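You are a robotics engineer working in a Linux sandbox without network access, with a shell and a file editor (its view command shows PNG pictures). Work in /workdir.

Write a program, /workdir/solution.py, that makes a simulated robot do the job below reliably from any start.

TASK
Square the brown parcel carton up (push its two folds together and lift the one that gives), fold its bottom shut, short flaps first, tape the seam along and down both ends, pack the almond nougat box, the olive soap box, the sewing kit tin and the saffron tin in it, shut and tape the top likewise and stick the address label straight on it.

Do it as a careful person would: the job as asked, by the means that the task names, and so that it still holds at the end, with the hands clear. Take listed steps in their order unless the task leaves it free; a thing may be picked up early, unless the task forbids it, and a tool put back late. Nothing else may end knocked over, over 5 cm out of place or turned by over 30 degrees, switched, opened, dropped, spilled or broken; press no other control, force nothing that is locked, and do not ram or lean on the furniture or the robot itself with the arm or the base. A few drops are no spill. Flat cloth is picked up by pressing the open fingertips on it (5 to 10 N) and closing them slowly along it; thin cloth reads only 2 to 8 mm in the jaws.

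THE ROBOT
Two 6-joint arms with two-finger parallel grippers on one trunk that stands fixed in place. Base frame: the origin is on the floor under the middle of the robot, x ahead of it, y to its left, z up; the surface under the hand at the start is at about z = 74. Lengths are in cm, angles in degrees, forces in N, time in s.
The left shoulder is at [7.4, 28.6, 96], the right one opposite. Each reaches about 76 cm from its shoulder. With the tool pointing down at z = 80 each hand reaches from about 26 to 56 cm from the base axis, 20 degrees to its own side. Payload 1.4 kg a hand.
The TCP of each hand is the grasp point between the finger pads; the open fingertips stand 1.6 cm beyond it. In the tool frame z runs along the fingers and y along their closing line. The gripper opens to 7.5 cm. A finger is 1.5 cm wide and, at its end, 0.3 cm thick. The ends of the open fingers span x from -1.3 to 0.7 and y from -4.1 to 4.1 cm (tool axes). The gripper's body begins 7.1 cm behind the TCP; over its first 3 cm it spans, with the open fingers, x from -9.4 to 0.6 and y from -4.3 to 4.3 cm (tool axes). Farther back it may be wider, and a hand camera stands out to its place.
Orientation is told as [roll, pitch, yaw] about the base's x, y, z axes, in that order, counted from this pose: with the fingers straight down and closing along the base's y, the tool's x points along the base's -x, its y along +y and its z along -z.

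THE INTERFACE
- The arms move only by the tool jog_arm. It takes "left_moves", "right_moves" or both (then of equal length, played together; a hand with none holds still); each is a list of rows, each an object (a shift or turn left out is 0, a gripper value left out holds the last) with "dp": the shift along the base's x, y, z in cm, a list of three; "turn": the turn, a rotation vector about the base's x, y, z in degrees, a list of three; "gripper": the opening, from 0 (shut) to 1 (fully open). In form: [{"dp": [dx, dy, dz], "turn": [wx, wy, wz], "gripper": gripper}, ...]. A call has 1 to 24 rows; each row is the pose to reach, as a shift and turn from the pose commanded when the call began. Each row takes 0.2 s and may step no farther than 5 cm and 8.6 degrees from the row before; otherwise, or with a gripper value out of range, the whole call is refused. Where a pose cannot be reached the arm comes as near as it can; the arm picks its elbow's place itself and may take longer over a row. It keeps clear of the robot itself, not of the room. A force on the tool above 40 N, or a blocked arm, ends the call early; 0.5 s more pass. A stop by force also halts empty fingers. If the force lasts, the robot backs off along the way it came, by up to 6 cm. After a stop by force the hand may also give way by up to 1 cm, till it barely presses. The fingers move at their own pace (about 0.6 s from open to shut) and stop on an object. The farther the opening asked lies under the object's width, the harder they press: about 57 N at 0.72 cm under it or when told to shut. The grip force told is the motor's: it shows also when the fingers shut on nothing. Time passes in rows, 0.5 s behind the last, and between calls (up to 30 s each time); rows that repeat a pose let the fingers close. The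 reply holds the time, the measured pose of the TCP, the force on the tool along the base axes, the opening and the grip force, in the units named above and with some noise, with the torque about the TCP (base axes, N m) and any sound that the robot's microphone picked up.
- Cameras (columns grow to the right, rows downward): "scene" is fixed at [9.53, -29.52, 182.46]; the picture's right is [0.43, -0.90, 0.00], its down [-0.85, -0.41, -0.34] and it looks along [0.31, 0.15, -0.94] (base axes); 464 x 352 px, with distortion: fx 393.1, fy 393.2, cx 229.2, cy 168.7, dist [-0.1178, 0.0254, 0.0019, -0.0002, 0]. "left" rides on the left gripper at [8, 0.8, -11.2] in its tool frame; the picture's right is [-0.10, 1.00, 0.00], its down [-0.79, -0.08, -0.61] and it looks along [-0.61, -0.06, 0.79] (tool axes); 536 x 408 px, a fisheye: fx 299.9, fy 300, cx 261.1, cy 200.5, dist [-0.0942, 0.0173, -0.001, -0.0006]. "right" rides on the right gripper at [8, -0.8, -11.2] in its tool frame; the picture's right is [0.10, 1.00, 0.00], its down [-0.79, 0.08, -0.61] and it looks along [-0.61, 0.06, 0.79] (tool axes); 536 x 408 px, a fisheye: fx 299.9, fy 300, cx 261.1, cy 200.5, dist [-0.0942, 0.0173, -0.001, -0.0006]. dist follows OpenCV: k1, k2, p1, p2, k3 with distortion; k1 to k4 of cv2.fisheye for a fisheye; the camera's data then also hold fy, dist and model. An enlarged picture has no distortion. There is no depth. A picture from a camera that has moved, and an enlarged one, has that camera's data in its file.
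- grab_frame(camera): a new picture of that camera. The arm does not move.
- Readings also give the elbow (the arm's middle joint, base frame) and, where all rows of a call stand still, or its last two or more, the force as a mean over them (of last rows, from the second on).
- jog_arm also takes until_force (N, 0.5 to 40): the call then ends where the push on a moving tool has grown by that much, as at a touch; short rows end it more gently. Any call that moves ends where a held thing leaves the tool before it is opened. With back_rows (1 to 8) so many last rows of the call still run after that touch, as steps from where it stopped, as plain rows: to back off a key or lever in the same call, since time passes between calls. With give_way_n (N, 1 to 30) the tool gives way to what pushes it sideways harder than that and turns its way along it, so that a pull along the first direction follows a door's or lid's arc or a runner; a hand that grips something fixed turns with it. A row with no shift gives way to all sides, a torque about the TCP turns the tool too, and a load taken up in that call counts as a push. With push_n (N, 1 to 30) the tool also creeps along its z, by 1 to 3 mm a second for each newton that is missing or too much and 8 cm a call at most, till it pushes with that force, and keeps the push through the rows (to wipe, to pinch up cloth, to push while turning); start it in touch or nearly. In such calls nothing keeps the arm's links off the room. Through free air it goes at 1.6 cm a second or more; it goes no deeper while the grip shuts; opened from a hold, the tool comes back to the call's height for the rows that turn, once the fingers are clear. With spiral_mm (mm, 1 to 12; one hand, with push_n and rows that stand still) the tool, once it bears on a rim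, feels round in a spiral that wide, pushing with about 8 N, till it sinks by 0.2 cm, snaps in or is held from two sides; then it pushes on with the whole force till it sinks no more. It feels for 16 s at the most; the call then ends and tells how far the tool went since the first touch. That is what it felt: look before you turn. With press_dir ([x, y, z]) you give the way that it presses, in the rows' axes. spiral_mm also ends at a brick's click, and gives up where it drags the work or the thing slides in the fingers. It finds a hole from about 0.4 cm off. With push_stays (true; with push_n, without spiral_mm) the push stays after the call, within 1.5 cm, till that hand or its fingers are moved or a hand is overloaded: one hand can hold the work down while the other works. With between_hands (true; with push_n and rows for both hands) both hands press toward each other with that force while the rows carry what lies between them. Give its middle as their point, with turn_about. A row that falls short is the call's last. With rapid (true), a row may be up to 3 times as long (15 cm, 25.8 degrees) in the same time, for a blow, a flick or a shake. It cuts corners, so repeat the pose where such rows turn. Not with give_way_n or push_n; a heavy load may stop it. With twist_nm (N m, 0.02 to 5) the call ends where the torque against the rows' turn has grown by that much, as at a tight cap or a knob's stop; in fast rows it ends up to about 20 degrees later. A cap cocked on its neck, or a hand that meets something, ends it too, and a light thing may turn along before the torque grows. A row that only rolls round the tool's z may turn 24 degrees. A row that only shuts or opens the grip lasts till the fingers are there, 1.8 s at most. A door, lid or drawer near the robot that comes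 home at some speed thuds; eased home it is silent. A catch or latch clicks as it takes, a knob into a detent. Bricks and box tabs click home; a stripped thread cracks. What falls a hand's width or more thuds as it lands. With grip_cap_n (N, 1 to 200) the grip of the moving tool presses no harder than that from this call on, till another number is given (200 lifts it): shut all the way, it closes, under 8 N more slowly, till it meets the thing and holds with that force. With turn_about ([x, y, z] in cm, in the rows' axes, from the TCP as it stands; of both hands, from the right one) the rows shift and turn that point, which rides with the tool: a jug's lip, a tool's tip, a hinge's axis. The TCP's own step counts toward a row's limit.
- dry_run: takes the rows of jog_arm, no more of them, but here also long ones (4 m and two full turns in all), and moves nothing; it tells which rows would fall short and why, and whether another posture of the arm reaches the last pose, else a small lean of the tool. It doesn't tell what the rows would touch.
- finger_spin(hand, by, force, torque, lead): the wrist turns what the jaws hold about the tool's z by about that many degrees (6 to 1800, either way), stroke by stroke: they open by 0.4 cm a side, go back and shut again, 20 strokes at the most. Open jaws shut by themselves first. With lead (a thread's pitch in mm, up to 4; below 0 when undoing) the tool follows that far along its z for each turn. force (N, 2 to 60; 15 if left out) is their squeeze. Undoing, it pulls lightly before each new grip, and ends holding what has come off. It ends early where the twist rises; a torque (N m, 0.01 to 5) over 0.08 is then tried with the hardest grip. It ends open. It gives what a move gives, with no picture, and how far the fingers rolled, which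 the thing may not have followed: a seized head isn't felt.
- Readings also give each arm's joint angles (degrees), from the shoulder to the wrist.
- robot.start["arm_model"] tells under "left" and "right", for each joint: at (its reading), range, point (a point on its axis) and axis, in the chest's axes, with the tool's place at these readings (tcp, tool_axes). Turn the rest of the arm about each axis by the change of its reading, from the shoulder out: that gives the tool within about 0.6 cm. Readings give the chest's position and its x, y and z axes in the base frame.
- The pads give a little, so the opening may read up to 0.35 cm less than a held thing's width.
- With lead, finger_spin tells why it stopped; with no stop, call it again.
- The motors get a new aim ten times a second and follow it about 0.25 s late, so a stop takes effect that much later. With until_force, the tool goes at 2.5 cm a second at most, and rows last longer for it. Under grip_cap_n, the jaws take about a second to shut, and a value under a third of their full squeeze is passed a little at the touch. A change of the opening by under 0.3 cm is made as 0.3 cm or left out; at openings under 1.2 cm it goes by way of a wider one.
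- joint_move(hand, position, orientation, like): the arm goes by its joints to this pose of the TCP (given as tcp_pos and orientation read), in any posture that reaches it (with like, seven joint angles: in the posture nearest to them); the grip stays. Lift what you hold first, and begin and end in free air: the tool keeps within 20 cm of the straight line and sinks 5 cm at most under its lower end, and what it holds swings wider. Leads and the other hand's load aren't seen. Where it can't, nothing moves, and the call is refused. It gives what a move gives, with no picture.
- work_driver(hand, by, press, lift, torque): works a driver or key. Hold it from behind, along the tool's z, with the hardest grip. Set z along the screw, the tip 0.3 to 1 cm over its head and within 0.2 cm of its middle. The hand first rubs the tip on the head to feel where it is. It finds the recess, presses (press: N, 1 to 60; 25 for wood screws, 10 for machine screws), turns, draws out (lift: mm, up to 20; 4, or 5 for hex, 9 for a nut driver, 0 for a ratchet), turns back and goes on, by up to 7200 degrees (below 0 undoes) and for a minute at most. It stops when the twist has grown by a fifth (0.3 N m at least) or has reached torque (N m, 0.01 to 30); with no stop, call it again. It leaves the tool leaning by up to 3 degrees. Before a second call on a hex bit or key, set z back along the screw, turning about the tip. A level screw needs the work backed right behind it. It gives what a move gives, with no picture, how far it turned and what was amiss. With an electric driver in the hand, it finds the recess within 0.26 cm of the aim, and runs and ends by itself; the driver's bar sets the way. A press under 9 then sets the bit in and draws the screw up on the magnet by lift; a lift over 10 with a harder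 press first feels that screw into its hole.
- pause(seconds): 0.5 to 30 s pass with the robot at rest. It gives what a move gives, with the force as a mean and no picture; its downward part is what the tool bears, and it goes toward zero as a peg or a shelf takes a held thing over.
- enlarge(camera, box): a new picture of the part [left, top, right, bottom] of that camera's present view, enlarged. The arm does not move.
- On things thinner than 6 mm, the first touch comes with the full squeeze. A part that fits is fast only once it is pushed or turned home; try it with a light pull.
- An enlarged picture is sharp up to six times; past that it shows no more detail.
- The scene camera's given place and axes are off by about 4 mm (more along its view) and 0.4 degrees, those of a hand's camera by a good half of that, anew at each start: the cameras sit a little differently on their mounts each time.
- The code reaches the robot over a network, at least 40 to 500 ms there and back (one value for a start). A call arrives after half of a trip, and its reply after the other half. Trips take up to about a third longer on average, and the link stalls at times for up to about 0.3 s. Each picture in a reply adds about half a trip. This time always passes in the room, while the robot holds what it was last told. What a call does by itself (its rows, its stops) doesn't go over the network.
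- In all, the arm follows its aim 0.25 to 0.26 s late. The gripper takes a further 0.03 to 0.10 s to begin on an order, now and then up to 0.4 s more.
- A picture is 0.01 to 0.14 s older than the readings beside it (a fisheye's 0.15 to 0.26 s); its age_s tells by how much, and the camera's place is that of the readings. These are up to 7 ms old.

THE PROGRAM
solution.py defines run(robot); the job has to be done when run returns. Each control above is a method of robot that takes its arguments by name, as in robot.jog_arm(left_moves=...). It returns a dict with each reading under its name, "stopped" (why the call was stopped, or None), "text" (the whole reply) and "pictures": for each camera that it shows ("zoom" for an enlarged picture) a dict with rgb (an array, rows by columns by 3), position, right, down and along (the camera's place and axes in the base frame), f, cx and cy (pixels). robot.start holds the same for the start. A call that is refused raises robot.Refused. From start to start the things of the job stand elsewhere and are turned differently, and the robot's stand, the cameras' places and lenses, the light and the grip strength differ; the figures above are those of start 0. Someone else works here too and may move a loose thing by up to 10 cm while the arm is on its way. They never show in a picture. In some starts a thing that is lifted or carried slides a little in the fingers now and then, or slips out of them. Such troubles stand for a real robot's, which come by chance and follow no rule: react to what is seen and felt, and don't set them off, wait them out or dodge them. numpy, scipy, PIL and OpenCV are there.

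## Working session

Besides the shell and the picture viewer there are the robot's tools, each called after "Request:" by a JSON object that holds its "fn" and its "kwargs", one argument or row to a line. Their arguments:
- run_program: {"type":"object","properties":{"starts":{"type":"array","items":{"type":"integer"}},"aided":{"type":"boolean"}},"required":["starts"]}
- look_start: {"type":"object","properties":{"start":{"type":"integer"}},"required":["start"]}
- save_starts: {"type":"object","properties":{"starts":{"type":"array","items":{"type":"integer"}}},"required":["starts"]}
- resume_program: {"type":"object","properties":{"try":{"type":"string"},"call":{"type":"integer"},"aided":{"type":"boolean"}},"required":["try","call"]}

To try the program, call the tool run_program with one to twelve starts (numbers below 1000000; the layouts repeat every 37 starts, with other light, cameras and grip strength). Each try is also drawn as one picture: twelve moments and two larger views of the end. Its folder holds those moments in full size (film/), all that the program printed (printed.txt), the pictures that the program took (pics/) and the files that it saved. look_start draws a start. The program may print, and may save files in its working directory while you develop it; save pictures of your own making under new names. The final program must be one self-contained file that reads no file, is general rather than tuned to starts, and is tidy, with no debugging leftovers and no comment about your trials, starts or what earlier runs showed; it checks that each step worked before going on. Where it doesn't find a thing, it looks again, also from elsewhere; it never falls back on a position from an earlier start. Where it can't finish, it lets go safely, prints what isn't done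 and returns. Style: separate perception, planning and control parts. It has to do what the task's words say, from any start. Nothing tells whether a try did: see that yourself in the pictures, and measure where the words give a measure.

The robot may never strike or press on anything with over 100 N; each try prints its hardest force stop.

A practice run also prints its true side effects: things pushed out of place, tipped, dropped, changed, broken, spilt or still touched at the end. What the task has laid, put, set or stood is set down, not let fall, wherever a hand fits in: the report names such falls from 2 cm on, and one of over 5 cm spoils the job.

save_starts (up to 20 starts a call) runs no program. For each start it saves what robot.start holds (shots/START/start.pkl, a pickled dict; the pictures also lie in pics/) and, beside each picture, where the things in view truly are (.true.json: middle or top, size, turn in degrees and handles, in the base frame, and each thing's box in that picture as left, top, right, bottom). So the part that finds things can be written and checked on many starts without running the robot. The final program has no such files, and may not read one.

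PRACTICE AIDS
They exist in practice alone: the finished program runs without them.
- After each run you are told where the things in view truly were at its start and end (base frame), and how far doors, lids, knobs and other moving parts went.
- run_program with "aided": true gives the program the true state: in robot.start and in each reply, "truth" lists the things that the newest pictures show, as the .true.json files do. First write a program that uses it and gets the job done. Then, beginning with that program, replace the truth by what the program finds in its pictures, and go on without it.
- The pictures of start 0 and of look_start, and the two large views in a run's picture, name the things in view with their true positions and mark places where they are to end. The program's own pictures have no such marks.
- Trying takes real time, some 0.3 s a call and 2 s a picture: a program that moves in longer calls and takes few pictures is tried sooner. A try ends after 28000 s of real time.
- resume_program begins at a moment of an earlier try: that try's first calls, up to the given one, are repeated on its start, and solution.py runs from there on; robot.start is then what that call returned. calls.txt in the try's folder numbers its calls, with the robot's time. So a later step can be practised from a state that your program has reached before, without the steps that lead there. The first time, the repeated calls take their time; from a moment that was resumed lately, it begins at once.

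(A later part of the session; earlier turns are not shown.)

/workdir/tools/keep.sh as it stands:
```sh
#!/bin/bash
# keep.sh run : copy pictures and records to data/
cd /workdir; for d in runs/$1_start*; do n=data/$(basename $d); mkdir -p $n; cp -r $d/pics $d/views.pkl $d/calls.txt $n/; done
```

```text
truly, at the start (base frame, cm): almond nougat box middle [42.0, -43.0, 75.3], turned 135.0 degrees; brown parcel carton inside top [46.5, 4.5, 82.8], turned -90.0 degrees; olive soap box middle [44.0, -31.2, 75.7], turned -88.0 degrees; sewing kit tin middle [69.4, -35.6, 75.2], turned 85.0 degrees; saffron tin middle [59.5, -39.5, 75.2], turned -95.0 degrees; address label middle [55.5, 42.5, 81.5], turned -90.0 degrees; brown parcel carton left bottom flap middle [42.0, 8.0, 74.9], turned to 0.0 degrees (shut 90.0, open 0.0); brown parcel carton front bottom flap middle [41.6, 4.5, 74.2], turned to 0.0 degrees (shut 90.0, open 0.0); brown parcel carton back bottom flap middle [41.6, -12.5, 75.2], turned to 0.0 degrees (shut 90.0, open 0.0); brown parcel carton left wall middle [51.0, 8.0, 74.9], turned to 2.0 degrees (shut 90.0, open 0.0); brown parcel carton back wall middle [51.0, -12.5, 75.2], turned to 178.0 degrees (shut 90.0, open 0.0); brown parcel carton left top flap middle [60.0, 8.0, 74.9], turned to 0.0 degrees (shut 90.0, open 0.0); red tape gun middle [54.4, 26.5, 76.9], turned 0.0 degrees; brown parcel carton front top flap middle [60.4, 4.5, 74.2], turned to 0.0 degrees (shut 90.0, open 0.0); brown parcel carton back top flap middle [60.4, -12.5, 75.2], turned to 0.0 degrees (shut 90.0, open 0.0); softener insert middle [47.5, -53.6, 75.9], turned -87.0 degrees
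truly, at the end (base frame, cm): brown parcel carton middle [52.7, 4.1, 79.2], turned -87.0 degrees; address label middle [39.3, 3.4, 84.5], turned -176.0 degrees; brown parcel carton left top flap middle [43.7, 11.5, 83.9], turned to 89.9 degrees (shut 90.0, open 0.0); brown parcel carton left wall middle [43.4, 15.8, 79.2], turned to 89.2 degrees (shut 90.0, open 0.0); brown parcel carton back top flap middle [39.7, 3.3, 84.3], turned to 90.2 degrees (shut 90.0, open 0.0); brown parcel carton back wall middle [35.3, 3.1, 79.2], turned to 90.8 degrees (shut 90.0, open 0.0); softener insert middle [47.5, -53.6, 75.9], turned -87.0 degrees; brown parcel carton front top flap middle [48.4, 3.9, 84.3], turned to 90.2 degrees (shut 90.0, open 0.0); drawer front panel middle [43.3, -70.0, 77.6], turned -90.0 degrees
truly, parts that move: brown parcel carton left bottom flap turns from 90 (shut) to 0 (open) degrees: 0 at the start, -0.4 to 145.9 on the way, 89.7 at the end; brown parcel carton front bottom flap turns from 90 (shut) to 0 (open) degrees: 0 at the start, -1.3 to 90.3 on the way, 90 at the end; brown parcel carton back bottom flap turns from 90 (shut) to 0 (open) degrees: 0 at the start, -2.7 to 90.5 on the way, 90 at the end; brown parcel carton left wall turns from 90 (shut) to 0 (open) degrees: 2 at the start, 2 to 135 on the way, 89.2 at the end; brown parcel carton back wall turns from 90 (shut) to 0 (open) degrees: 178 at the start, 45 to 178 on the way, 90.8 at the end; brown parcel carton left top flap turns from 90 (shut) to 0 (open) degrees: 0 at the start, -0.3 to 112 on the way, 89.9 at the end; brown parcel carton front top flap turns from 90 (shut) to 0 (open) degrees: 0 at the start, -4.7 to 90.3 on the way, 90.2 at the end; brown parcel carton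 back top flap turns from 90 (shut) to 0 (open) degrees: 0 at the start, -0.6 to 90.3 on the way, 90.2 at the end
Taping broke off: the tape gun has left the seam

start 13: the program ran to its end; ended at 1774 s after 620 calls; force stops 0; side effects: none; picture: runs/153_start13/film.png
truly, at the start (base frame, cm): almond nougat box middle [29.9, -38.5, 75.3], turned -138.0 degrees; brown parcel carton inside top [35.6, 9.3, 82.8], turned -85.0 degrees; olive soap box middle [37.1, -25.4, 75.7], turned 147.0 degrees; sewing kit tin middle [53.5, -26.6, 75.2], turned -110.0 degrees; saffron tin middle [42.5, -37.1, 75.2], turned -127.0 degrees; address label middle [41.8, 48.1, 81.5], turned -89.0 degrees; brown parcel carton left bottom flap middle [30.8, 12.3, 74.9], turned to 0.0 degrees (shut 90.0, open 0.0); brown parcel carton front bottom flap middle [30.7, 8.8, 74.2], turned to 0.0 degrees (shut 90.0, open 0.0); brown parcel carton left wall middle [39.7, 13.2, 74.9], turned to 2.0 degrees (shut 90.0, open 0.0); brown parcel carton left top flap middle [48.7, 14.0, 74.9], turned to 0.0 degrees (shut 90.0, open 0.0); red tape gun middle [40.9, 30.9, 76.9], turned -4.0 degrees; brown parcel carton front top flap middle [49.4, 10.5, 74.2], turned to 0.0 degrees (shut 90.0, open 0.0); softener insert middle [37.5, -48.6, 75.9], turned -87.0 degrees; brown parcel carton back bottom flap middle [32.3, -8.1, 75.2], turned to 0.0 degrees (shut 90.0, open 0.0); brown parcel carton back wall middle [41.6, -7.2, 75.2], turned to 178.0 degrees (shut 90.0, open 0.0); drawer front panel middle [33.3, -65.0, 77.6], turned -90.0 degrees
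truly, at the end (base frame, cm): brown parcel carton middle [44.9, 2.3, 79.2], turned -133.0 degrees; address label middle [41.8, 48.1, 81.5], turned -89.0 degrees; brown parcel carton back top flap middle [35.1, 10.9, 84.3], turned to 90.0 degrees (shut 90.0, open 0.0); brown parcel carton back wall middle [31.9, 13.8, 79.2], turned to 91.2 degrees (shut 90.0, open 0.0); brown parcel carton left top flap middle [43.8, 13.8, 83.9], turned to 89.8 degrees (shut 90.0, open 0.0); drawer front panel middle [33.3, -65.0, 77.6], turned -90.0 degrees; red tape gun middle [40.4, 30.6, 76.9], turned -6.0 degrees; softener insert middle [37.5, -48.6, 75.9], turned -87.0 degrees; brown parcel carton right top flap middle [33.0, 2.2, 83.1], turned to 101.0 degrees (shut 90.0, open 0.0); brown parcel carton front top flap middle [41.7, 5.2, 84.4], turned to 89.4 degrees (shut 90.0, open 0.0); brown parcel carton left wall middle [46.6, 17.0, 79.2], turned to 88.8 degrees (shut 90.0, open 0.0); label feeder middle [44.4, 48.2, 77.7], turned -89.0 degrees; brown parcel carton right wall middle [30.1, -0.9, 79.2], turned to 88.8 degrees (shut 90.0, open 0.0); liquid detergent gate middle [50.0, -49.0, 76.8], turned -85.0 degrees
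truly, parts that move: brown parcel carton left bottom flap turns from 90 (shut) to 0 (open) degrees: 0 at the start, 0 to 145.3 on the way, 89.7 at the end; brown parcel carton front bottom flap turns from 90 (shut) to 0 (open) degrees: 0 at the start, -2.6 to 90.4 on the way, 90 at the end; brown parcel carton left wall turns from 90 (shut) to 0 (open) degrees: 2 at the start, 2 to 135 on the way, 88.8 at the end; brown parcel carton left top flap turns from 90 (shut) to 0 (open) degrees: 0 at the start, -0.1 to 112 on the way, 89.8 at the end; brown parcel carton front top flap turns from 90 (shut) to 0 (open) degrees: 0 at the start, -2.5 to 90.3 on the way, 89.4 at the end; brown parcel carton back bottom flap turns from 90 (shut) to 0 (open) degrees: 0 at the start, -4.4 to 90.5 on the way, 90 at the end; brown parcel carton back wall turns from 90 (shut) to 0 (open) degrees: 178 at the start, 45 to 178 on the way, 91.2 at the end; brown parcel carton right bottom flap turns from 90 (shut) to 0 (open) degrees: -0 at the start, -0.8 to 165.4 on the way, 89.7 at the end
Taping broke off: the tape gun has left the seam
Taping broke off: the tape gun has left the seam
FAILED tape the top Failure('the tape does not cover the seam')

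start 7: the program ran to its end; ended at 1278 s after 456 calls; force stops 0; side effects: none; picture: runs/153_start7/film.png
truly, at the start (base frame, cm): brown parcel carton middle [46.0, 4.5, 74.2], turned -90.0 degrees; almond nougat box middle [60.4, -43.7, 75.3], turned -1.0 degrees; brown parcel carton inside top [41.5, 4.5, 82.8], turned -90.0 degrees; olive soap box middle [39.0, -31.2, 75.7], turned -88.0 degrees; sewing kit tin middle [51.2, -30.5, 75.2], turned -71.0 degrees; saffron tin middle [36.4, -46.7, 75.2], turned -98.0 degrees; address label middle [50.5, 42.5, 81.5], turned -90.0 degrees; drawer front panel middle [38.3, -70.0, 77.6], turned -90.0 degrees; softener insert middle [42.5, -53.6, 75.9], turned -87.0 degrees; label feeder middle [53.1, 42.5, 77.7], turned -90.0 degrees; liquid detergent gate middle [55.0, -54.0, 76.8], turned -85.0 degrees; red tape gun middle [49.4, 26.5, 76.9], turned 0.0 degrees; soap drawer body middle [54.6, -70.0, 76.4], turned -90.0 degrees; bleach insert middle [41.5, -85.9, 75.9], turned -94.0 degrees; brown parcel carton left bottom flap middle [37.0, 8.0, 74.9], turned to 0.0 degrees (shut 90.0, open 0.0); brown parcel carton left wall middle [46.0, 8.0, 74.9], turned to 2.0 degrees (shut 90.0, open 0.0)
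truly, at the end (base frame, cm): brown parcel carton middle [52.1, 2.6, 79.2], turned -90.0 degrees; address label middle [38.5, 2.6, 84.5], turned 180.0 degrees; brown parcel carton left top flap middle [43.6, 10.2, 83.9], turned to 89.9 degrees (shut 90.0, open 0.0); brown parcel carton left wall middle [43.4, 14.5, 79.2], turned to 88.0 degrees (shut 90.0, open 0.0); brown parcel carton back top flap middle [39.0, 2.1, 84.3], turned to 90.2 degrees (shut 90.0, open 0.0); softener insert middle [42.5, -53.6, 75.9], turned -87.0 degrees; brown parcel carton back wall middle [34.7, 2.1, 79.2], turned to 92.0 degrees (shut 90.0, open 0.0); drawer front panel middle [38.3, -70.0, 77.6], turned -90.0 degrees; red tape gun middle [49.6, 26.8, 76.9], turned 0.0 degrees; brown parcel carton front top flap middle [47.8, 2.6, 84.3], turned to 90.2 degrees (shut 90.0, open 0.0); label feeder middle [53.1, 42.5, 77.7], turned -90.0 degrees
truly, parts that move: brown parcel carton left bottom flap turns from 90 (shut) to 0 (open) degrees: 0 at the start, -0.3 to 148.9 on the way, 89.7 at the end; brown parcel carton left wall turns from 90 (shut) to 0 (open) degrees: 2 at the start, 2 to 135 on the way, 88 at the end; brown parcel carton front bottom flap turns from 90 (shut) to 0 (open) degrees: 0 at the start, -0.7 to 90.3 on the way, 90 at the end; brown parcel carton back bottom flap turns from 90 (shut) to 0 (open) degrees: 0 at the start, -4 to 90.5 on the way, 90 at the end; brown parcel carton right bottom flap turns from 90 (shut) to 0 (open) degrees: -0 at the start, -0.6 to 166 on the way, 89.7 at the end; brown parcel carton back wall turns from 90 (shut) to 0 (open) degrees: 178 at the start, 45 to 178 on the way, 92 at the end; brown parcel carton right wall turns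 from 90 (shut) to 0 (open) degrees: 2 at the start, 2 to 135 on the way, 88 at the end; brown parcel carton back top flap turns from 90 (shut) to 0 (open) degrees: 0 at the start, -0.4 to 90.3 on the way, 90.2 at the end

start 3: the program ran to its end; ended at 657 s after 225 calls; force stops 0; side effects: none; picture: runs/153_start3/film.png
truly, at the start (base frame, cm): almond nougat box middle [51.0, -40.5, 75.3], turned 83.0 degrees; brown parcel carton inside top [41.6, 7.8, 82.8], turned -66.0 degrees; olive soap box middle [46.9, -28.2, 75.7], turned -90.0 degrees; sewing kit tin middle [58.7, -26.1, 75.2], turned -62.0 degrees; saffron tin middle [69.7, -39.7, 75.2], turned 122.0 degrees; address label middle [57.9, 49.3, 81.5], turned -112.0 degrees; brown parcel carton left bottom flap middle [36.1, 9.2, 74.9], turned to 0.0 degrees (shut 90.0, open 0.0); brown parcel carton front bottom flap middle [37.1, 5.8, 74.2], turned to 0.0 degrees (shut 90.0, open 0.0); drawer front panel middle [43.3, -65.0, 77.6], turned -90.0 degrees; softener insert middle [47.5, -48.6, 75.9], turned -87.0 degrees; brown parcel carton left wall middle [44.3, 12.8, 74.9], turned to 2.0 degrees (shut 90.0, open 0.0); brown parcel carton back bottom flap middle [44.0, -9.7, 75.2], turned to 0.0 degrees (shut 90.0, open 0.0); brown parcel carton right bottom flap middle [45.7, -12.8, 74.5], turned to -0.0 degrees (shut 90.0, open 0.0); liquid detergent gate middle [60.0, -49.0, 76.8], turned -85.0 degrees; brown parcel carton back wall middle [52.6, -5.9, 75.2], turned to 178.0 degrees (shut 90.0, open 0.0); brown parcel carton left top flap middle [52.5, 16.5, 74.9], turned to 0.0 degrees (shut 90.0, open 0.0)
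truly, at the end (base frame, cm): brown parcel carton middle [38.4, 10.1, 87.6], turned -140.0 degrees; almond nougat box middle [51.0, -40.5, 75.3], turned 83.0 degrees; brown parcel carton inside top [44.0, 3.5, 92.1], turned -140.0 degrees; olive soap box middle [46.9, -28.2, 75.7], turned -90.0 degrees; sewing kit tin middle [58.7, -26.1, 75.2], turned -62.0 degrees; saffron tin middle [69.7, -39.7, 75.2], turned 122.0 degrees; address label middle [57.9, 49.3, 81.5], turned -112.0 degrees; brown parcel carton front bottom flap middle [40.6, 7.5, 95.3], turned to 53.3 degrees (shut 90.0, open 0.0); brown parcel carton left bottom flap middle [49.9, 8.5, 92.0], turned to 94.3 degrees (shut 90.0, open 0.0); brown parcel carton right bottom flap middle [37.9, -1.8, 91.7], turned to 97.8 degrees (shut 90.0, open 0.0); brown parcel carton front top flap middle [38.4, 10.1, 78.3], turned to 0.0 degrees (shut 90.0, open 0.0); brown parcel carton back bottom flap middle [47.2, -0.7, 95.3], turned to 53.4 degrees (shut 90.0, open 0.0); brown parcel carton left wall middle [53.2, 11.3, 87.6], turned to 89.0 degrees (shut 90.0, open 0.0); brown parcel carton right wall middle [34.6, -4.5, 87.6], turned to 89.0 degrees (shut 90.0, open 0.0); drawer front panel middle [43.3, -65.0, 77.6], turned -90.0 degrees; red tape gun middle [50.7, 43.1, 78.9], turned -34.0 degrees
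truly, parts that move: brown parcel carton left bottom flap turns from 90 (shut) to 0 (open) degrees: 0 at the start, -0.4 to 155.5 on the way, 94.3 at the end; brown parcel carton front bottom flap turns from 90 (shut) to 0 (open) degrees: 0 at the start, -0.4 to 90.4 on the way, 53.3 at the end; brown parcel carton left wall turns from 90 (shut) to 0 (open) degrees: 2 at the start, 2 to 135 on the way, 89 at the end; brown parcel carton back bottom flap turns from 90 (shut) to 0 (open) degrees: 0 at the start, -3.4 to 90.5 on the way, 53.4 at the end; brown parcel carton right bottom flap turns from 90 (shut) to 0 (open) degrees: -0 at the start, -0.7 to 161.3 on the way, 97.8 at the end; brown parcel carton back wall turns from 90 (shut) to 0 (open) degrees: 178 at the start, 45 to 178 on the way, 91 at the end; brown parcel carton left top flap turns from 90 (shut) to 0 (open) degrees: 0 at the start, 0 to 0 on the way, -0 at the end; brown parcel carton front top flap turns from 90 (shut) to 0 (open) degrees: 0 at the start, -0.1 to 1.4 on the way, 0 at the end
FAILED tape the bottom Failure('the gun does not come into the hand')

start 28: the program ran to its end; ended at 962 s after 343 calls; force stops 1, the hardest at 40 N; side effects: none; picture: runs/153_start28/film.png
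truly, at the start (base frame, cm): almond nougat box middle [48.8, -41.1, 75.3], turned 76.0 degrees; brown parcel carton inside top [41.5, 2.6, 82.8], turned -87.0 degrees; olive soap box middle [38.5, -30.3, 75.7], turned -84.0 degrees; sewing kit tin middle [56.1, -31.6, 75.2], turned -85.0 degrees; saffron tin middle [64.6, -41.2, 75.2], turned 179.0 degrees; address label middle [56.8, 42.1, 81.5], turned -70.0 degrees; brown parcel carton left bottom flap middle [36.8, 5.8, 74.9], turned to 0.0 degrees (shut 90.0, open 0.0); brown parcel carton front bottom flap middle [36.6, 2.3, 74.2], turned to 0.0 degrees (shut 90.0, open 0.0); drawer front panel middle [43.3, -70.0, 77.6], turned -90.0 degrees; brown parcel carton left wall middle [45.8, 6.4, 74.9], turned to 2.0 degrees (shut 90.0, open 0.0); softener insert middle [47.5, -53.6, 75.9], turned -87.0 degrees; brown parcel carton left top flap middle [54.8, 6.9, 74.9], turned to 0.0 degrees (shut 90.0, open 0.0); brown parcel carton back bottom flap middle [37.6, -14.7, 75.2], turned to 0.0 degrees (shut 90.0, open 0.0); brown parcel carton front top flap middle [55.4, 3.4, 74.2], turned to 0.0 degrees (shut 90.0, open 0.0); liquid detergent gate middle [60.0, -54.0, 76.8], turned -85.0 degrees; brown parcel carton back wall middle [47.0, -14.1, 75.2], turned to 178.0 degrees (shut 90.0, open 0.0)
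truly, at the end (base frame, cm): brown parcel carton middle [49.2, -4.6, 79.2], turned -138.0 degrees; almond nougat box middle [41.4, 5.2, 76.0], turned 131.0 degrees; brown parcel carton inside top [43.5, 1.9, 74.8], turned -138.0 degrees; olive soap box middle [47.1, -0.6, 76.3], turned -47.0 degrees; sewing kit tin middle [41.8, 5.2, 78.5], turned -50.0 degrees; saffron tin middle [74.3, -35.7, 75.2], turned -170.0 degrees; address label middle [56.8, 42.1, 81.5], turned -70.0 degrees; brown parcel carton back top flap middle [37.3, 7.9, 88.6], turned to 0.7 degrees (shut 90.0, open 0.0); brown parcel carton back wall middle [37.2, 8.0, 79.2], turned to 92.3 degrees (shut 90.0, open 0.0); brown parcel carton left top flap middle [52.4, 9.8, 88.2], turned to -0.1 degrees (shut 90.0, open 0.0); brown parcel carton right top flap middle [34.1, -6.4, 88.2], turned to -0.0 degrees (shut 90.0, open 0.0); softener insert middle [47.5, -53.6, 75.9], turned -87.0 degrees; drawer front panel middle [43.3, -70.0, 77.6], turned -90.0 degrees; red tape gun middle [53.0, 26.9, 76.9], turned 1.0 degrees; brown parcel carton back bottom flap middle [40.1, 4.8, 74.2], turned to 90.3 degrees (shut 90.0, open 0.0)
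truly, parts that move: brown parcel carton left bottom flap turns from 90 (shut) to 0 (open) degrees: 0 at the start, -0.1 to 151.5 on the way, 90 at the end; brown parcel carton front bottom flap turns from 90 (shut) to 0 (open) degrees: 0 at the start, -1.5 to 90.3 on the way, 90.2 at the end; brown parcel carton left wall turns from 90 (shut) to 0 (open) degrees: 2 at the start, 2 to 135 on the way, 87.7 at the end; brown parcel carton left top flap turns from 90 (shut) to 0 (open) degrees: 0 at the start, -0.1 to 0 on the way, -0.1 at the end; brown parcel carton back bottom flap turns from 90 (shut) to 0 (open) degrees: 0 at the start, -4.3 to 90.5 on the way, 90.3 at the end; brown parcel carton front top flap turns from 90 (shut) to 0 (open) degrees: 0 at the start, -6.8 to 1.3 on the way, 0.5 at the end; brown parcel carton back wall turns from 90 (shut) to 0 (open) degrees: 178 at the start, 45 to 178 on the way, 92.3 at the end; brown parcel carton right wall turns from 90 (shut) to 0 (open) degrees: 2 at the start, 2 to 135 on the way, 87.7 at the end
FAILED pack the saffron tin Failure('an arm cannot get to where it is needed')

start 20: the program ran to its end; ended at 601 s after 195 calls; force stops 1, the hardest at 40 N; side effects: none; picture: runs/153_start20/film.png
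truly, at the start (base frame, cm): almond nougat box middle [34.0, -38.1, 75.3], turned 50.0 degrees; brown parcel carton inside top [33.5, 9.6, 82.8], turned -89.0 degrees; olive soap box middle [33.3, -24.1, 75.7], turned -172.0 degrees; sewing kit tin middle [48.2, -27.7, 75.2], turned -80.0 degrees; saffron tin middle [54.5, -39.3, 75.2], turned -69.0 degrees; address label middle [53.7, 47.0, 81.5], turned -74.0 degrees; brown parcel carton left bottom flap middle [29.0, 13.1, 74.9], turned to 0.0 degrees (shut 90.0, open 0.0); brown parcel carton front bottom flap middle [28.6, 9.6, 74.2], turned to 0.0 degrees (shut 90.0, open 0.0); brown parcel carton left wall middle [37.9, 13.2, 74.9], turned to 2.0 degrees (shut 90.0, open 0.0); brown parcel carton left top flap middle [46.9, 13.4, 74.9], turned to 0.0 degrees (shut 90.0, open 0.0); brown parcel carton front top flap middle [47.4, 9.8, 74.2], turned to 0.0 degrees (shut 90.0, open 0.0); brown parcel carton back bottom flap middle [28.9, -7.4, 75.2], turned to 0.0 degrees (shut 90.0, open 0.0); brown parcel carton back wall middle [38.3, -7.3, 75.2], turned to 178.0 degrees (shut 90.0, open 0.0); softener insert middle [37.5, -48.6, 75.9], turned -87.0 degrees; brown parcel carton right bottom flap middle [29.3, -10.9, 74.5], turned to -0.0 degrees (shut 90.0, open 0.0); drawer front panel middle [33.3, -65.0, 77.6], turned -90.0 degrees
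truly, at the end (base frame, cm): brown parcel carton middle [39.7, 12.4, 87.6], turned -145.0 degrees; almond nougat box middle [34.0, -38.1, 75.3], turned 50.0 degrees; brown parcel carton inside top [44.7, 5.3, 92.1], turned -145.0 degrees; olive soap box middle [33.3, -24.1, 75.7], turned -172.0 degrees; sewing kit tin middle [48.2, -27.7, 75.2], turned -80.0 degrees; saffron tin middle [54.5, -39.3, 75.2], turned -69.0 degrees; address label middle [53.7, 47.2, 81.5], turned -75.0 degrees; brown parcel carton front bottom flap middle [41.7, 9.6, 95.3], turned to 53.0 degrees (shut 90.0, open 0.0); brown parcel carton front top flap middle [39.8, 12.3, 78.3], turned to 1.0 degrees (shut 90.0, open 0.0); brown parcel carton left bottom flap middle [50.8, 9.7, 92.4], turned to 89.2 degrees (shut 90.0, open 0.0); brown parcel carton right bottom flap middle [38.0, 0.4, 91.6], turned to 99.1 degrees (shut 90.0, open 0.0); brown parcel carton left wall middle [54.4, 12.0, 87.6], turned to 87.7 degrees (shut 90.0, open 0.0); brown parcel carton right wall middle [34.4, -1.9, 87.6], turned to 87.7 degrees (shut 90.0, open 0.0); brown parcel carton back bottom flap middle [47.1, 0.6, 95.3], turned to 53.0 degrees (shut 90.0, open 0.0); red tape gun middle [47.5, 32.2, 76.9], turned -49.0 degrees; brown parcel carton left top flap middle [54.4, 12.0, 78.7], turned to 0.3 degrees (shut 90.0, open 0.0)
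truly, parts that move: brown parcel carton left bottom flap turns from 90 (shut) to 0 (open) degrees: 0 at the start, -0.5 to 147.5 on the way, 89.2 at the end; brown parcel carton front bottom flap turns from 90 (shut) to 0 (open) degrees: 0 at the start, -0.7 to 90.3 on the way, 53 at the end; brown parcel carton left wall turns from 90 (shut) to 0 (open) degrees: 2 at the start, 2 to 135 on the way, 87.7 at the end; brown parcel carton left top flap turns from 90 (shut) to 0 (open) degrees: 0 at the start, 0 to 0.3 on the way, 0.3 at the end; brown parcel carton front top flap turns from 90 (shut) to 0 (open) degrees: 0 at the start, 0 to 1.4 on the way, 1 at the end; brown parcel carton back bottom flap turns from 90 (shut) to 0 (open) degrees: 0 at the start, -3.6 to 90.4 on the way, 53 at the end; brown parcel carton back wall turns from 90 (shut) to 0 (open) degrees: 178 at the start, 45 to 178 on the way, 92.3 at the end; brown parcel carton right bottom flap turns from 90 (shut) to 0 (open) degrees: -0 at the start, -0 to 163.6 on the way, 99.1 at the end
FAILED tape the bottom TypeError("'NoneType' object is not subscriptable")

start 41: the program ran to its end; ended at 1811 s after 619 calls; force stops 0; side effects: none; picture: runs/153_start41/film.png
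truly, at the start (base frame, cm): brown parcel carton middle [34.4, -6.9, 74.2], turned -106.0 degrees; almond nougat box middle [46.7, -52.8, 75.3], turned 112.0 degrees; brown parcel carton inside top [30.1, -5.7, 82.8], turned -106.0 degrees; olive soap box middle [35.0, -48.8, 75.7], turned 1.0 degrees; sewing kit tin middle [24.9, -42.7, 75.2], turned 164.0 degrees; saffron tin middle [53.7, -35.8, 75.2], turned -25.0 degrees; address label middle [50.4, 31.7, 81.5], turned -70.0 degrees; brown parcel carton right wall middle [28.8, -26.6, 74.5], turned to 2.0 degrees (shut 90.0, open 0.0); brown parcel carton back top flap middle [38.8, -25.8, 75.2], turned to 0.0 degrees (shut 90.0, open 0.0); brown parcel carton back wall middle [29.8, -23.2, 75.2], turned to 178.0 degrees (shut 90.0, open 0.0); brown parcel carton right bottom flap middle [20.1, -24.2, 74.5], turned to -0.0 degrees (shut 90.0, open 0.0); label feeder middle [52.8, 32.6, 77.7], turned -70.0 degrees; brown parcel carton back bottom flap middle [20.7, -20.7, 75.2], turned to 0.0 degrees (shut 90.0, open 0.0); red tape gun middle [40.0, 14.9, 76.9], turned -2.0 degrees; softener insert middle [32.5, -63.6, 75.9], turned -87.0 degrees; liquid detergent gate middle [45.0, -64.0, 76.8], turned -85.0 degrees
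truly, at the end (base frame, cm): brown parcel carton middle [45.7, -4.1, 79.2], turned -90.0 degrees; address label middle [33.3, -3.7, 84.5], turned 178.0 degrees; brown parcel carton left top flap middle [37.1, 3.5, 83.9], turned to 89.9 degrees (shut 90.0, open 0.0); brown parcel carton left wall middle [37.0, 7.8, 79.2], turned to 87.8 degrees (shut 90.0, open 0.0); red tape gun middle [39.8, 16.8, 76.9], turned -3.0 degrees; brown parcel carton back top flap middle [32.6, -4.7, 84.3], turned to 90.2 degrees (shut 90.0, open 0.0); label feeder middle [52.8, 32.6, 77.7], turned -70.0 degrees; brown parcel carton front top flap middle [41.3, -4.1, 84.3], turned to 90.2 degrees (shut 90.0, open 0.0); brown parcel carton back wall middle [28.3, -4.7, 79.2], turned to 92.2 degrees (shut 90.0, open 0.0)
truly, parts that move: brown parcel carton right wall turns from 90 (shut) to 0 (open) degrees: 2 at the start, 2 to 135 on the way, 87.8 at the end; brown parcel carton back top flap turns from 90 (shut) to 0 (open) degrees: 0 at the start, -0.6 to 90.3 on the way, 90.2 at the end; brown parcel carton back wall turns from 90 (shut) to 0 (open) degrees: 178 at the start, 45 to 178 on the way, 92.2 at the end; brown parcel carton right bottom flap turns from 90 (shut) to 0 (open) degrees: -0 at the start, -0.8 to 163 on the way, 89.7 at the end; brown parcel carton back bottom flap turns from 90 (shut) to 0 (open) degrees: 0 at the start, -4.3 to 90.5 on the way, 90 at the end; brown parcel carton left bottom flap turns from 90 (shut) to 0 (open) degrees: 0 at the start, -0.2 to 153.3 on the way, 89.7 at the end; brown parcel carton left wall turns from 90 (shut) to 0 (open) degrees: 2 at the start, 2 to 135 on the way, 87.8 at the end; brown parcel carton front bottom flap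 turns from 90 (shut) to 0 (open) degrees: 0 at the start, -1.1 to 90.3 on the way, 90 at the end
Taping broke off: the tape gun has left the seam
Taping broke off: the tape gun has left the seam

start 71: the program ran to its end; ended at 1337 s after 448 calls; force stops 0; side effects: none; picture: runs/153_start71/film.png
truly, at the start (base frame, cm): almond nougat box middle [33.0, -43.0, 75.3], turned 94.0 degrees; brown parcel carton inside top [29.6, 6.7, 82.8], turned -91.0 degrees; olive soap box middle [33.9, -34.8, 75.7], turned -86.0 degrees; sewing kit tin middle [50.4, -30.2, 75.2], turned 29.0 degrees; saffron tin middle [53.7, -42.6, 75.2], turned 173.0 degrees; address label middle [34.6, 41.6, 81.5], turned -73.0 degrees; softener insert middle [32.5, -53.6, 75.9], turned -87.0 degrees; drawer front panel middle [28.3, -70.0, 77.6], turned -90.0 degrees; brown parcel carton left bottom flap middle [25.1, 10.3, 74.9], turned to 0.0 degrees (shut 90.0, open 0.0); brown parcel carton front bottom flap middle [24.7, 6.8, 74.2], turned to 0.0 degrees (shut 90.0, open 0.0); brown parcel carton left wall middle [34.1, 10.2, 74.9], turned to 2.0 degrees (shut 90.0, open 0.0); liquid detergent gate middle [45.0, -54.0, 76.8], turned -85.0 degrees; brown parcel carton back bottom flap middle [24.4, -10.2, 75.2], turned to 0.0 degrees (shut 90.0, open 0.0); brown parcel carton back wall middle [33.7, -10.3, 75.2], turned to 178.0 degrees (shut 90.0, open 0.0); brown parcel carton left top flap middle [43.1, 10.0, 74.9], turned to 0.0 degrees (shut 90.0, open 0.0); soap drawer body middle [44.6, -70.0, 76.4], turned -90.0 degrees
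truly, at the end (base frame, cm): brown parcel carton middle [45.8, 0.3, 79.2], turned -135.0 degrees; brown parcel carton inside top [39.7, 6.4, 74.8], turned -135.0 degrees; olive soap box middle [43.6, 4.6, 76.3], turned -43.0 degrees; sewing kit tin middle [38.1, 10.2, 78.5], turned 135.0 degrees; saffron tin middle [43.5, 4.6, 79.2], turned 136.0 degrees; address label middle [34.6, 41.6, 81.5], turned -73.0 degrees; red tape gun middle [31.1, 26.8, 78.9], turned -2.0 degrees; brown parcel carton back top flap middle [35.6, 9.7, 86.9], turned to 53.1 degrees (shut 90.0, open 0.0); softener insert middle [32.5, -53.6, 75.9], turned -87.0 degrees; brown parcel carton back wall middle [33.2, 12.2, 79.2], turned to 92.0 degrees (shut 90.0, open 0.0); label feeder middle [37.1, 42.4, 77.7], turned -73.0 degrees; drawer front panel middle [28.3, -70.0, 77.6], turned -90.0 degrees; brown parcel carton left top flap middle [45.2, 11.7, 84.0], turned to 88.8 degrees (shut 90.0, open 0.0); brown parcel carton front top flap middle [43.4, 2.7, 86.9], turned to 52.8 degrees (shut 90.0, open 0.0); brown parcel carton right top flap middle [33.8, 0.7, 83.0], turned to 101.9 degrees (shut 90.0, open 0.0); liquid detergent gate middle [45.0, -54.0, 76.8], turned -85.0 degrees
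truly, parts that move: brown parcel carton left bottom flap turns from 90 (shut) to 0 (open) degrees: 0 at the start, -0.1 to 145.7 on the way, 89.7 at the end; brown parcel carton front bottom flap turns from 90 (shut) to 0 (open) degrees: 0 at the start, -1 to 90.3 on the way, 90 at the end; brown parcel carton left wall turns from 90 (shut) to 0 (open) degrees: 2 at the start, 2 to 135 on the way, 88 at the end; brown parcel carton back bottom flap turns from 90 (shut) to 0 (open) degrees: 0 at the start, -2.3 to 90.3 on the way, 90 at the end; brown parcel carton back wall turns from 90 (shut) to 0 (open) degrees: 178 at the start, 45 to 178 on the way, 92 at the end; brown parcel carton left top flap turns from 90 (shut) to 0 (open) degrees: 0 at the start, 0 to 112 on the way, 88.8 at the end; brown parcel carton front top flap turns from 90 (shut) to 0 (open) degrees: 0 at the start, -5.4 to 90.3 on the way, 52.8 at the end; brown parcel carton back top flap turns from 90 (shut) to 0 (open) degrees: 0 at the start, -1.4 to 90.3 on the way, 53.1 at the end
FAILED tape the top Failure('the gun is nowhere to be seen')

start 10: the program ran to its end; ended at 1054 s after 364 calls; force stops 0; side effects: none; picture: runs/153_start10/film.png
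truly, at the start (base frame, cm): almond nougat box middle [34.5, -34.9, 75.3], turned -104.0 degrees; brown parcel carton inside top [45.1, 9.9, 82.8], turned -90.0 degrees; olive soap box middle [30.1, -21.5, 75.7], turned -97.0 degrees; sewing kit tin middle [45.3, -25.1, 75.2], turned -86.0 degrees; saffron tin middle [55.6, -36.8, 75.2], turned -65.0 degrees; address label middle [42.2, 49.2, 81.5], turned -95.0 degrees; brown parcel carton back bottom flap middle [40.3, -7.1, 75.2], turned to 0.0 degrees (shut 90.0, open 0.0); label feeder middle [44.8, 49.0, 77.7], turned -95.0 degrees; brown parcel carton back wall middle [49.7, -7.1, 75.2], turned to 178.0 degrees (shut 90.0, open 0.0); red tape gun middle [41.8, 32.2, 76.9], turned 0.0 degrees; brown parcel carton back top flap middle [59.0, -7.0, 75.2], turned to 0.0 degrees (shut 90.0, open 0.0); softener insert middle [37.5, -48.6, 75.9], turned -87.0 degrees; liquid detergent gate middle [50.0, -49.0, 76.8], turned -85.0 degrees; brown parcel carton front bottom flap middle [40.2, 9.9, 74.2], turned to 0.0 degrees (shut 90.0, open 0.0); brown parcel carton left bottom flap middle [40.5, 13.4, 74.9], turned to 0.0 degrees (shut 90.0, open 0.0); carton leaflet middle [73.1, -3.3, 87.3], turned -91.0 degrees
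truly, at the end (base frame, cm): brown parcel carton middle [52.6, 1.9, 79.2], turned -145.0 degrees; almond nougat box middle [46.0, 13.6, 76.0], turned -53.0 degrees; brown parcel carton inside top [47.6, 8.9, 74.8], turned -145.0 degrees; olive soap box middle [50.3, 6.2, 76.3], turned -51.0 degrees; sewing kit tin middle [46.9, 13.6, 78.5], turned -52.0 degrees; saffron tin middle [51.0, 7.3, 79.2], turned -52.0 degrees; address label middle [42.2, 49.2, 81.5], turned -95.0 degrees; drawer front panel middle [33.3, -65.0, 77.6], turned -90.0 degrees; softener insert middle [37.5, -48.6, 75.9], turned -87.0 degrees; label feeder middle [44.8, 49.0, 77.7], turned -95.0 degrees; red tape gun middle [41.6, 32.2, 76.9], turned -2.0 degrees; brown parcel carton back top flap middle [42.1, 15.6, 88.6], turned to 0.8 degrees (shut 90.0, open 0.0); liquid detergent gate middle [50.0, -49.0, 76.8], turned -85.0 degrees
truly, parts that move: brown parcel carton back bottom flap turns from 90 (shut) to 0 (open) degrees: 0 at the start, -2.3 to 90.4 on the way, 90.1 at the end; brown parcel carton back wall turns from 90 (shut) to 0 (open) degrees: 178 at the start, 45 to 178 on the way, 92.1 at the end; brown parcel carton back top flap turns from 90 (shut) to 0 (open) degrees: 0 at the start, 0 to 5.4 on the way, 0.8 at the end; brown parcel carton front bottom flap turns from 90 (shut) to 0 (open) degrees: 0 at the start, -0.5 to 90.4 on the way, 90 at the end; brown parcel carton left bottom flap turns from 90 (shut) to 0 (open) degrees: 0 at the start, -0.2 to 155.6 on the way, 90 at the end; brown parcel carton left wall turns from 90 (shut) to 0 (open) degrees: 2 at the start, 2 to 135 on the way, 87.8 at the end; brown parcel carton left top flap turns from 90 (shut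) to 0 (open) degrees: 0 at the start, -0.5 to 0 on the way, -0.3 at the end; brown parcel carton front top flap turns from 90 (shut) to 0 (open) degrees: 0 at the start, -1.5 to 26.7 on the way, 5.3 at the end
FAILED fold the top shut Failure('the right flap slips from the fingers')
```

```bash
cd /workdir; tools/keep.sh 153; for d in runs/153_*; do echo $d $(tail -1 $d/log.txt | cut -c1-200); done
```

```text
runs/153_start0 == done [451] t1322
runs/153_start10 FAILED 358 Failure('the right flap slips from the fingers') twist_in:2399 < start_short_flaps:2404 < fold_top:2435 < run:3087
runs/153_start13 FAILED 613 Failure('the tape does not cover the seam') tape_seam:2750 < run:3087
runs/153_start20 FAILED 195 TypeError("'NoneType' object is not subscriptable") apart:96 < seek_gun:2720 < tape_seam:2747 < run:3087
runs/153_start24 == done [448] t1292
runs/153_start25 == done [469] t1421
runs/153_start28 SHORT 338 let_go/back_off right row 3 (row 3: the arm is stretched; short by 1.7 cm and 2.0 degrees)
runs/153_start3 FAILED 218 Failure('the gun does not come into the hand') pick:2487 < swing_gun:2529 < take_gun:2555 < tape_seam:2741 < run:3087
runs/153_start30 == done [541] t1570
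runs/153_start41 == done [619] t1810
runs/153_start7 == done [456] t1278
runs/153_start71 FAILED 442 Failure('the gun is nowhere to be seen') find:1929 < outer:3027 < hover:2466 < pick:2475 < lift_gun:2507 < turn_gun:2517 < take_gun:2549 < tape_seam:2741 < run:3087
```

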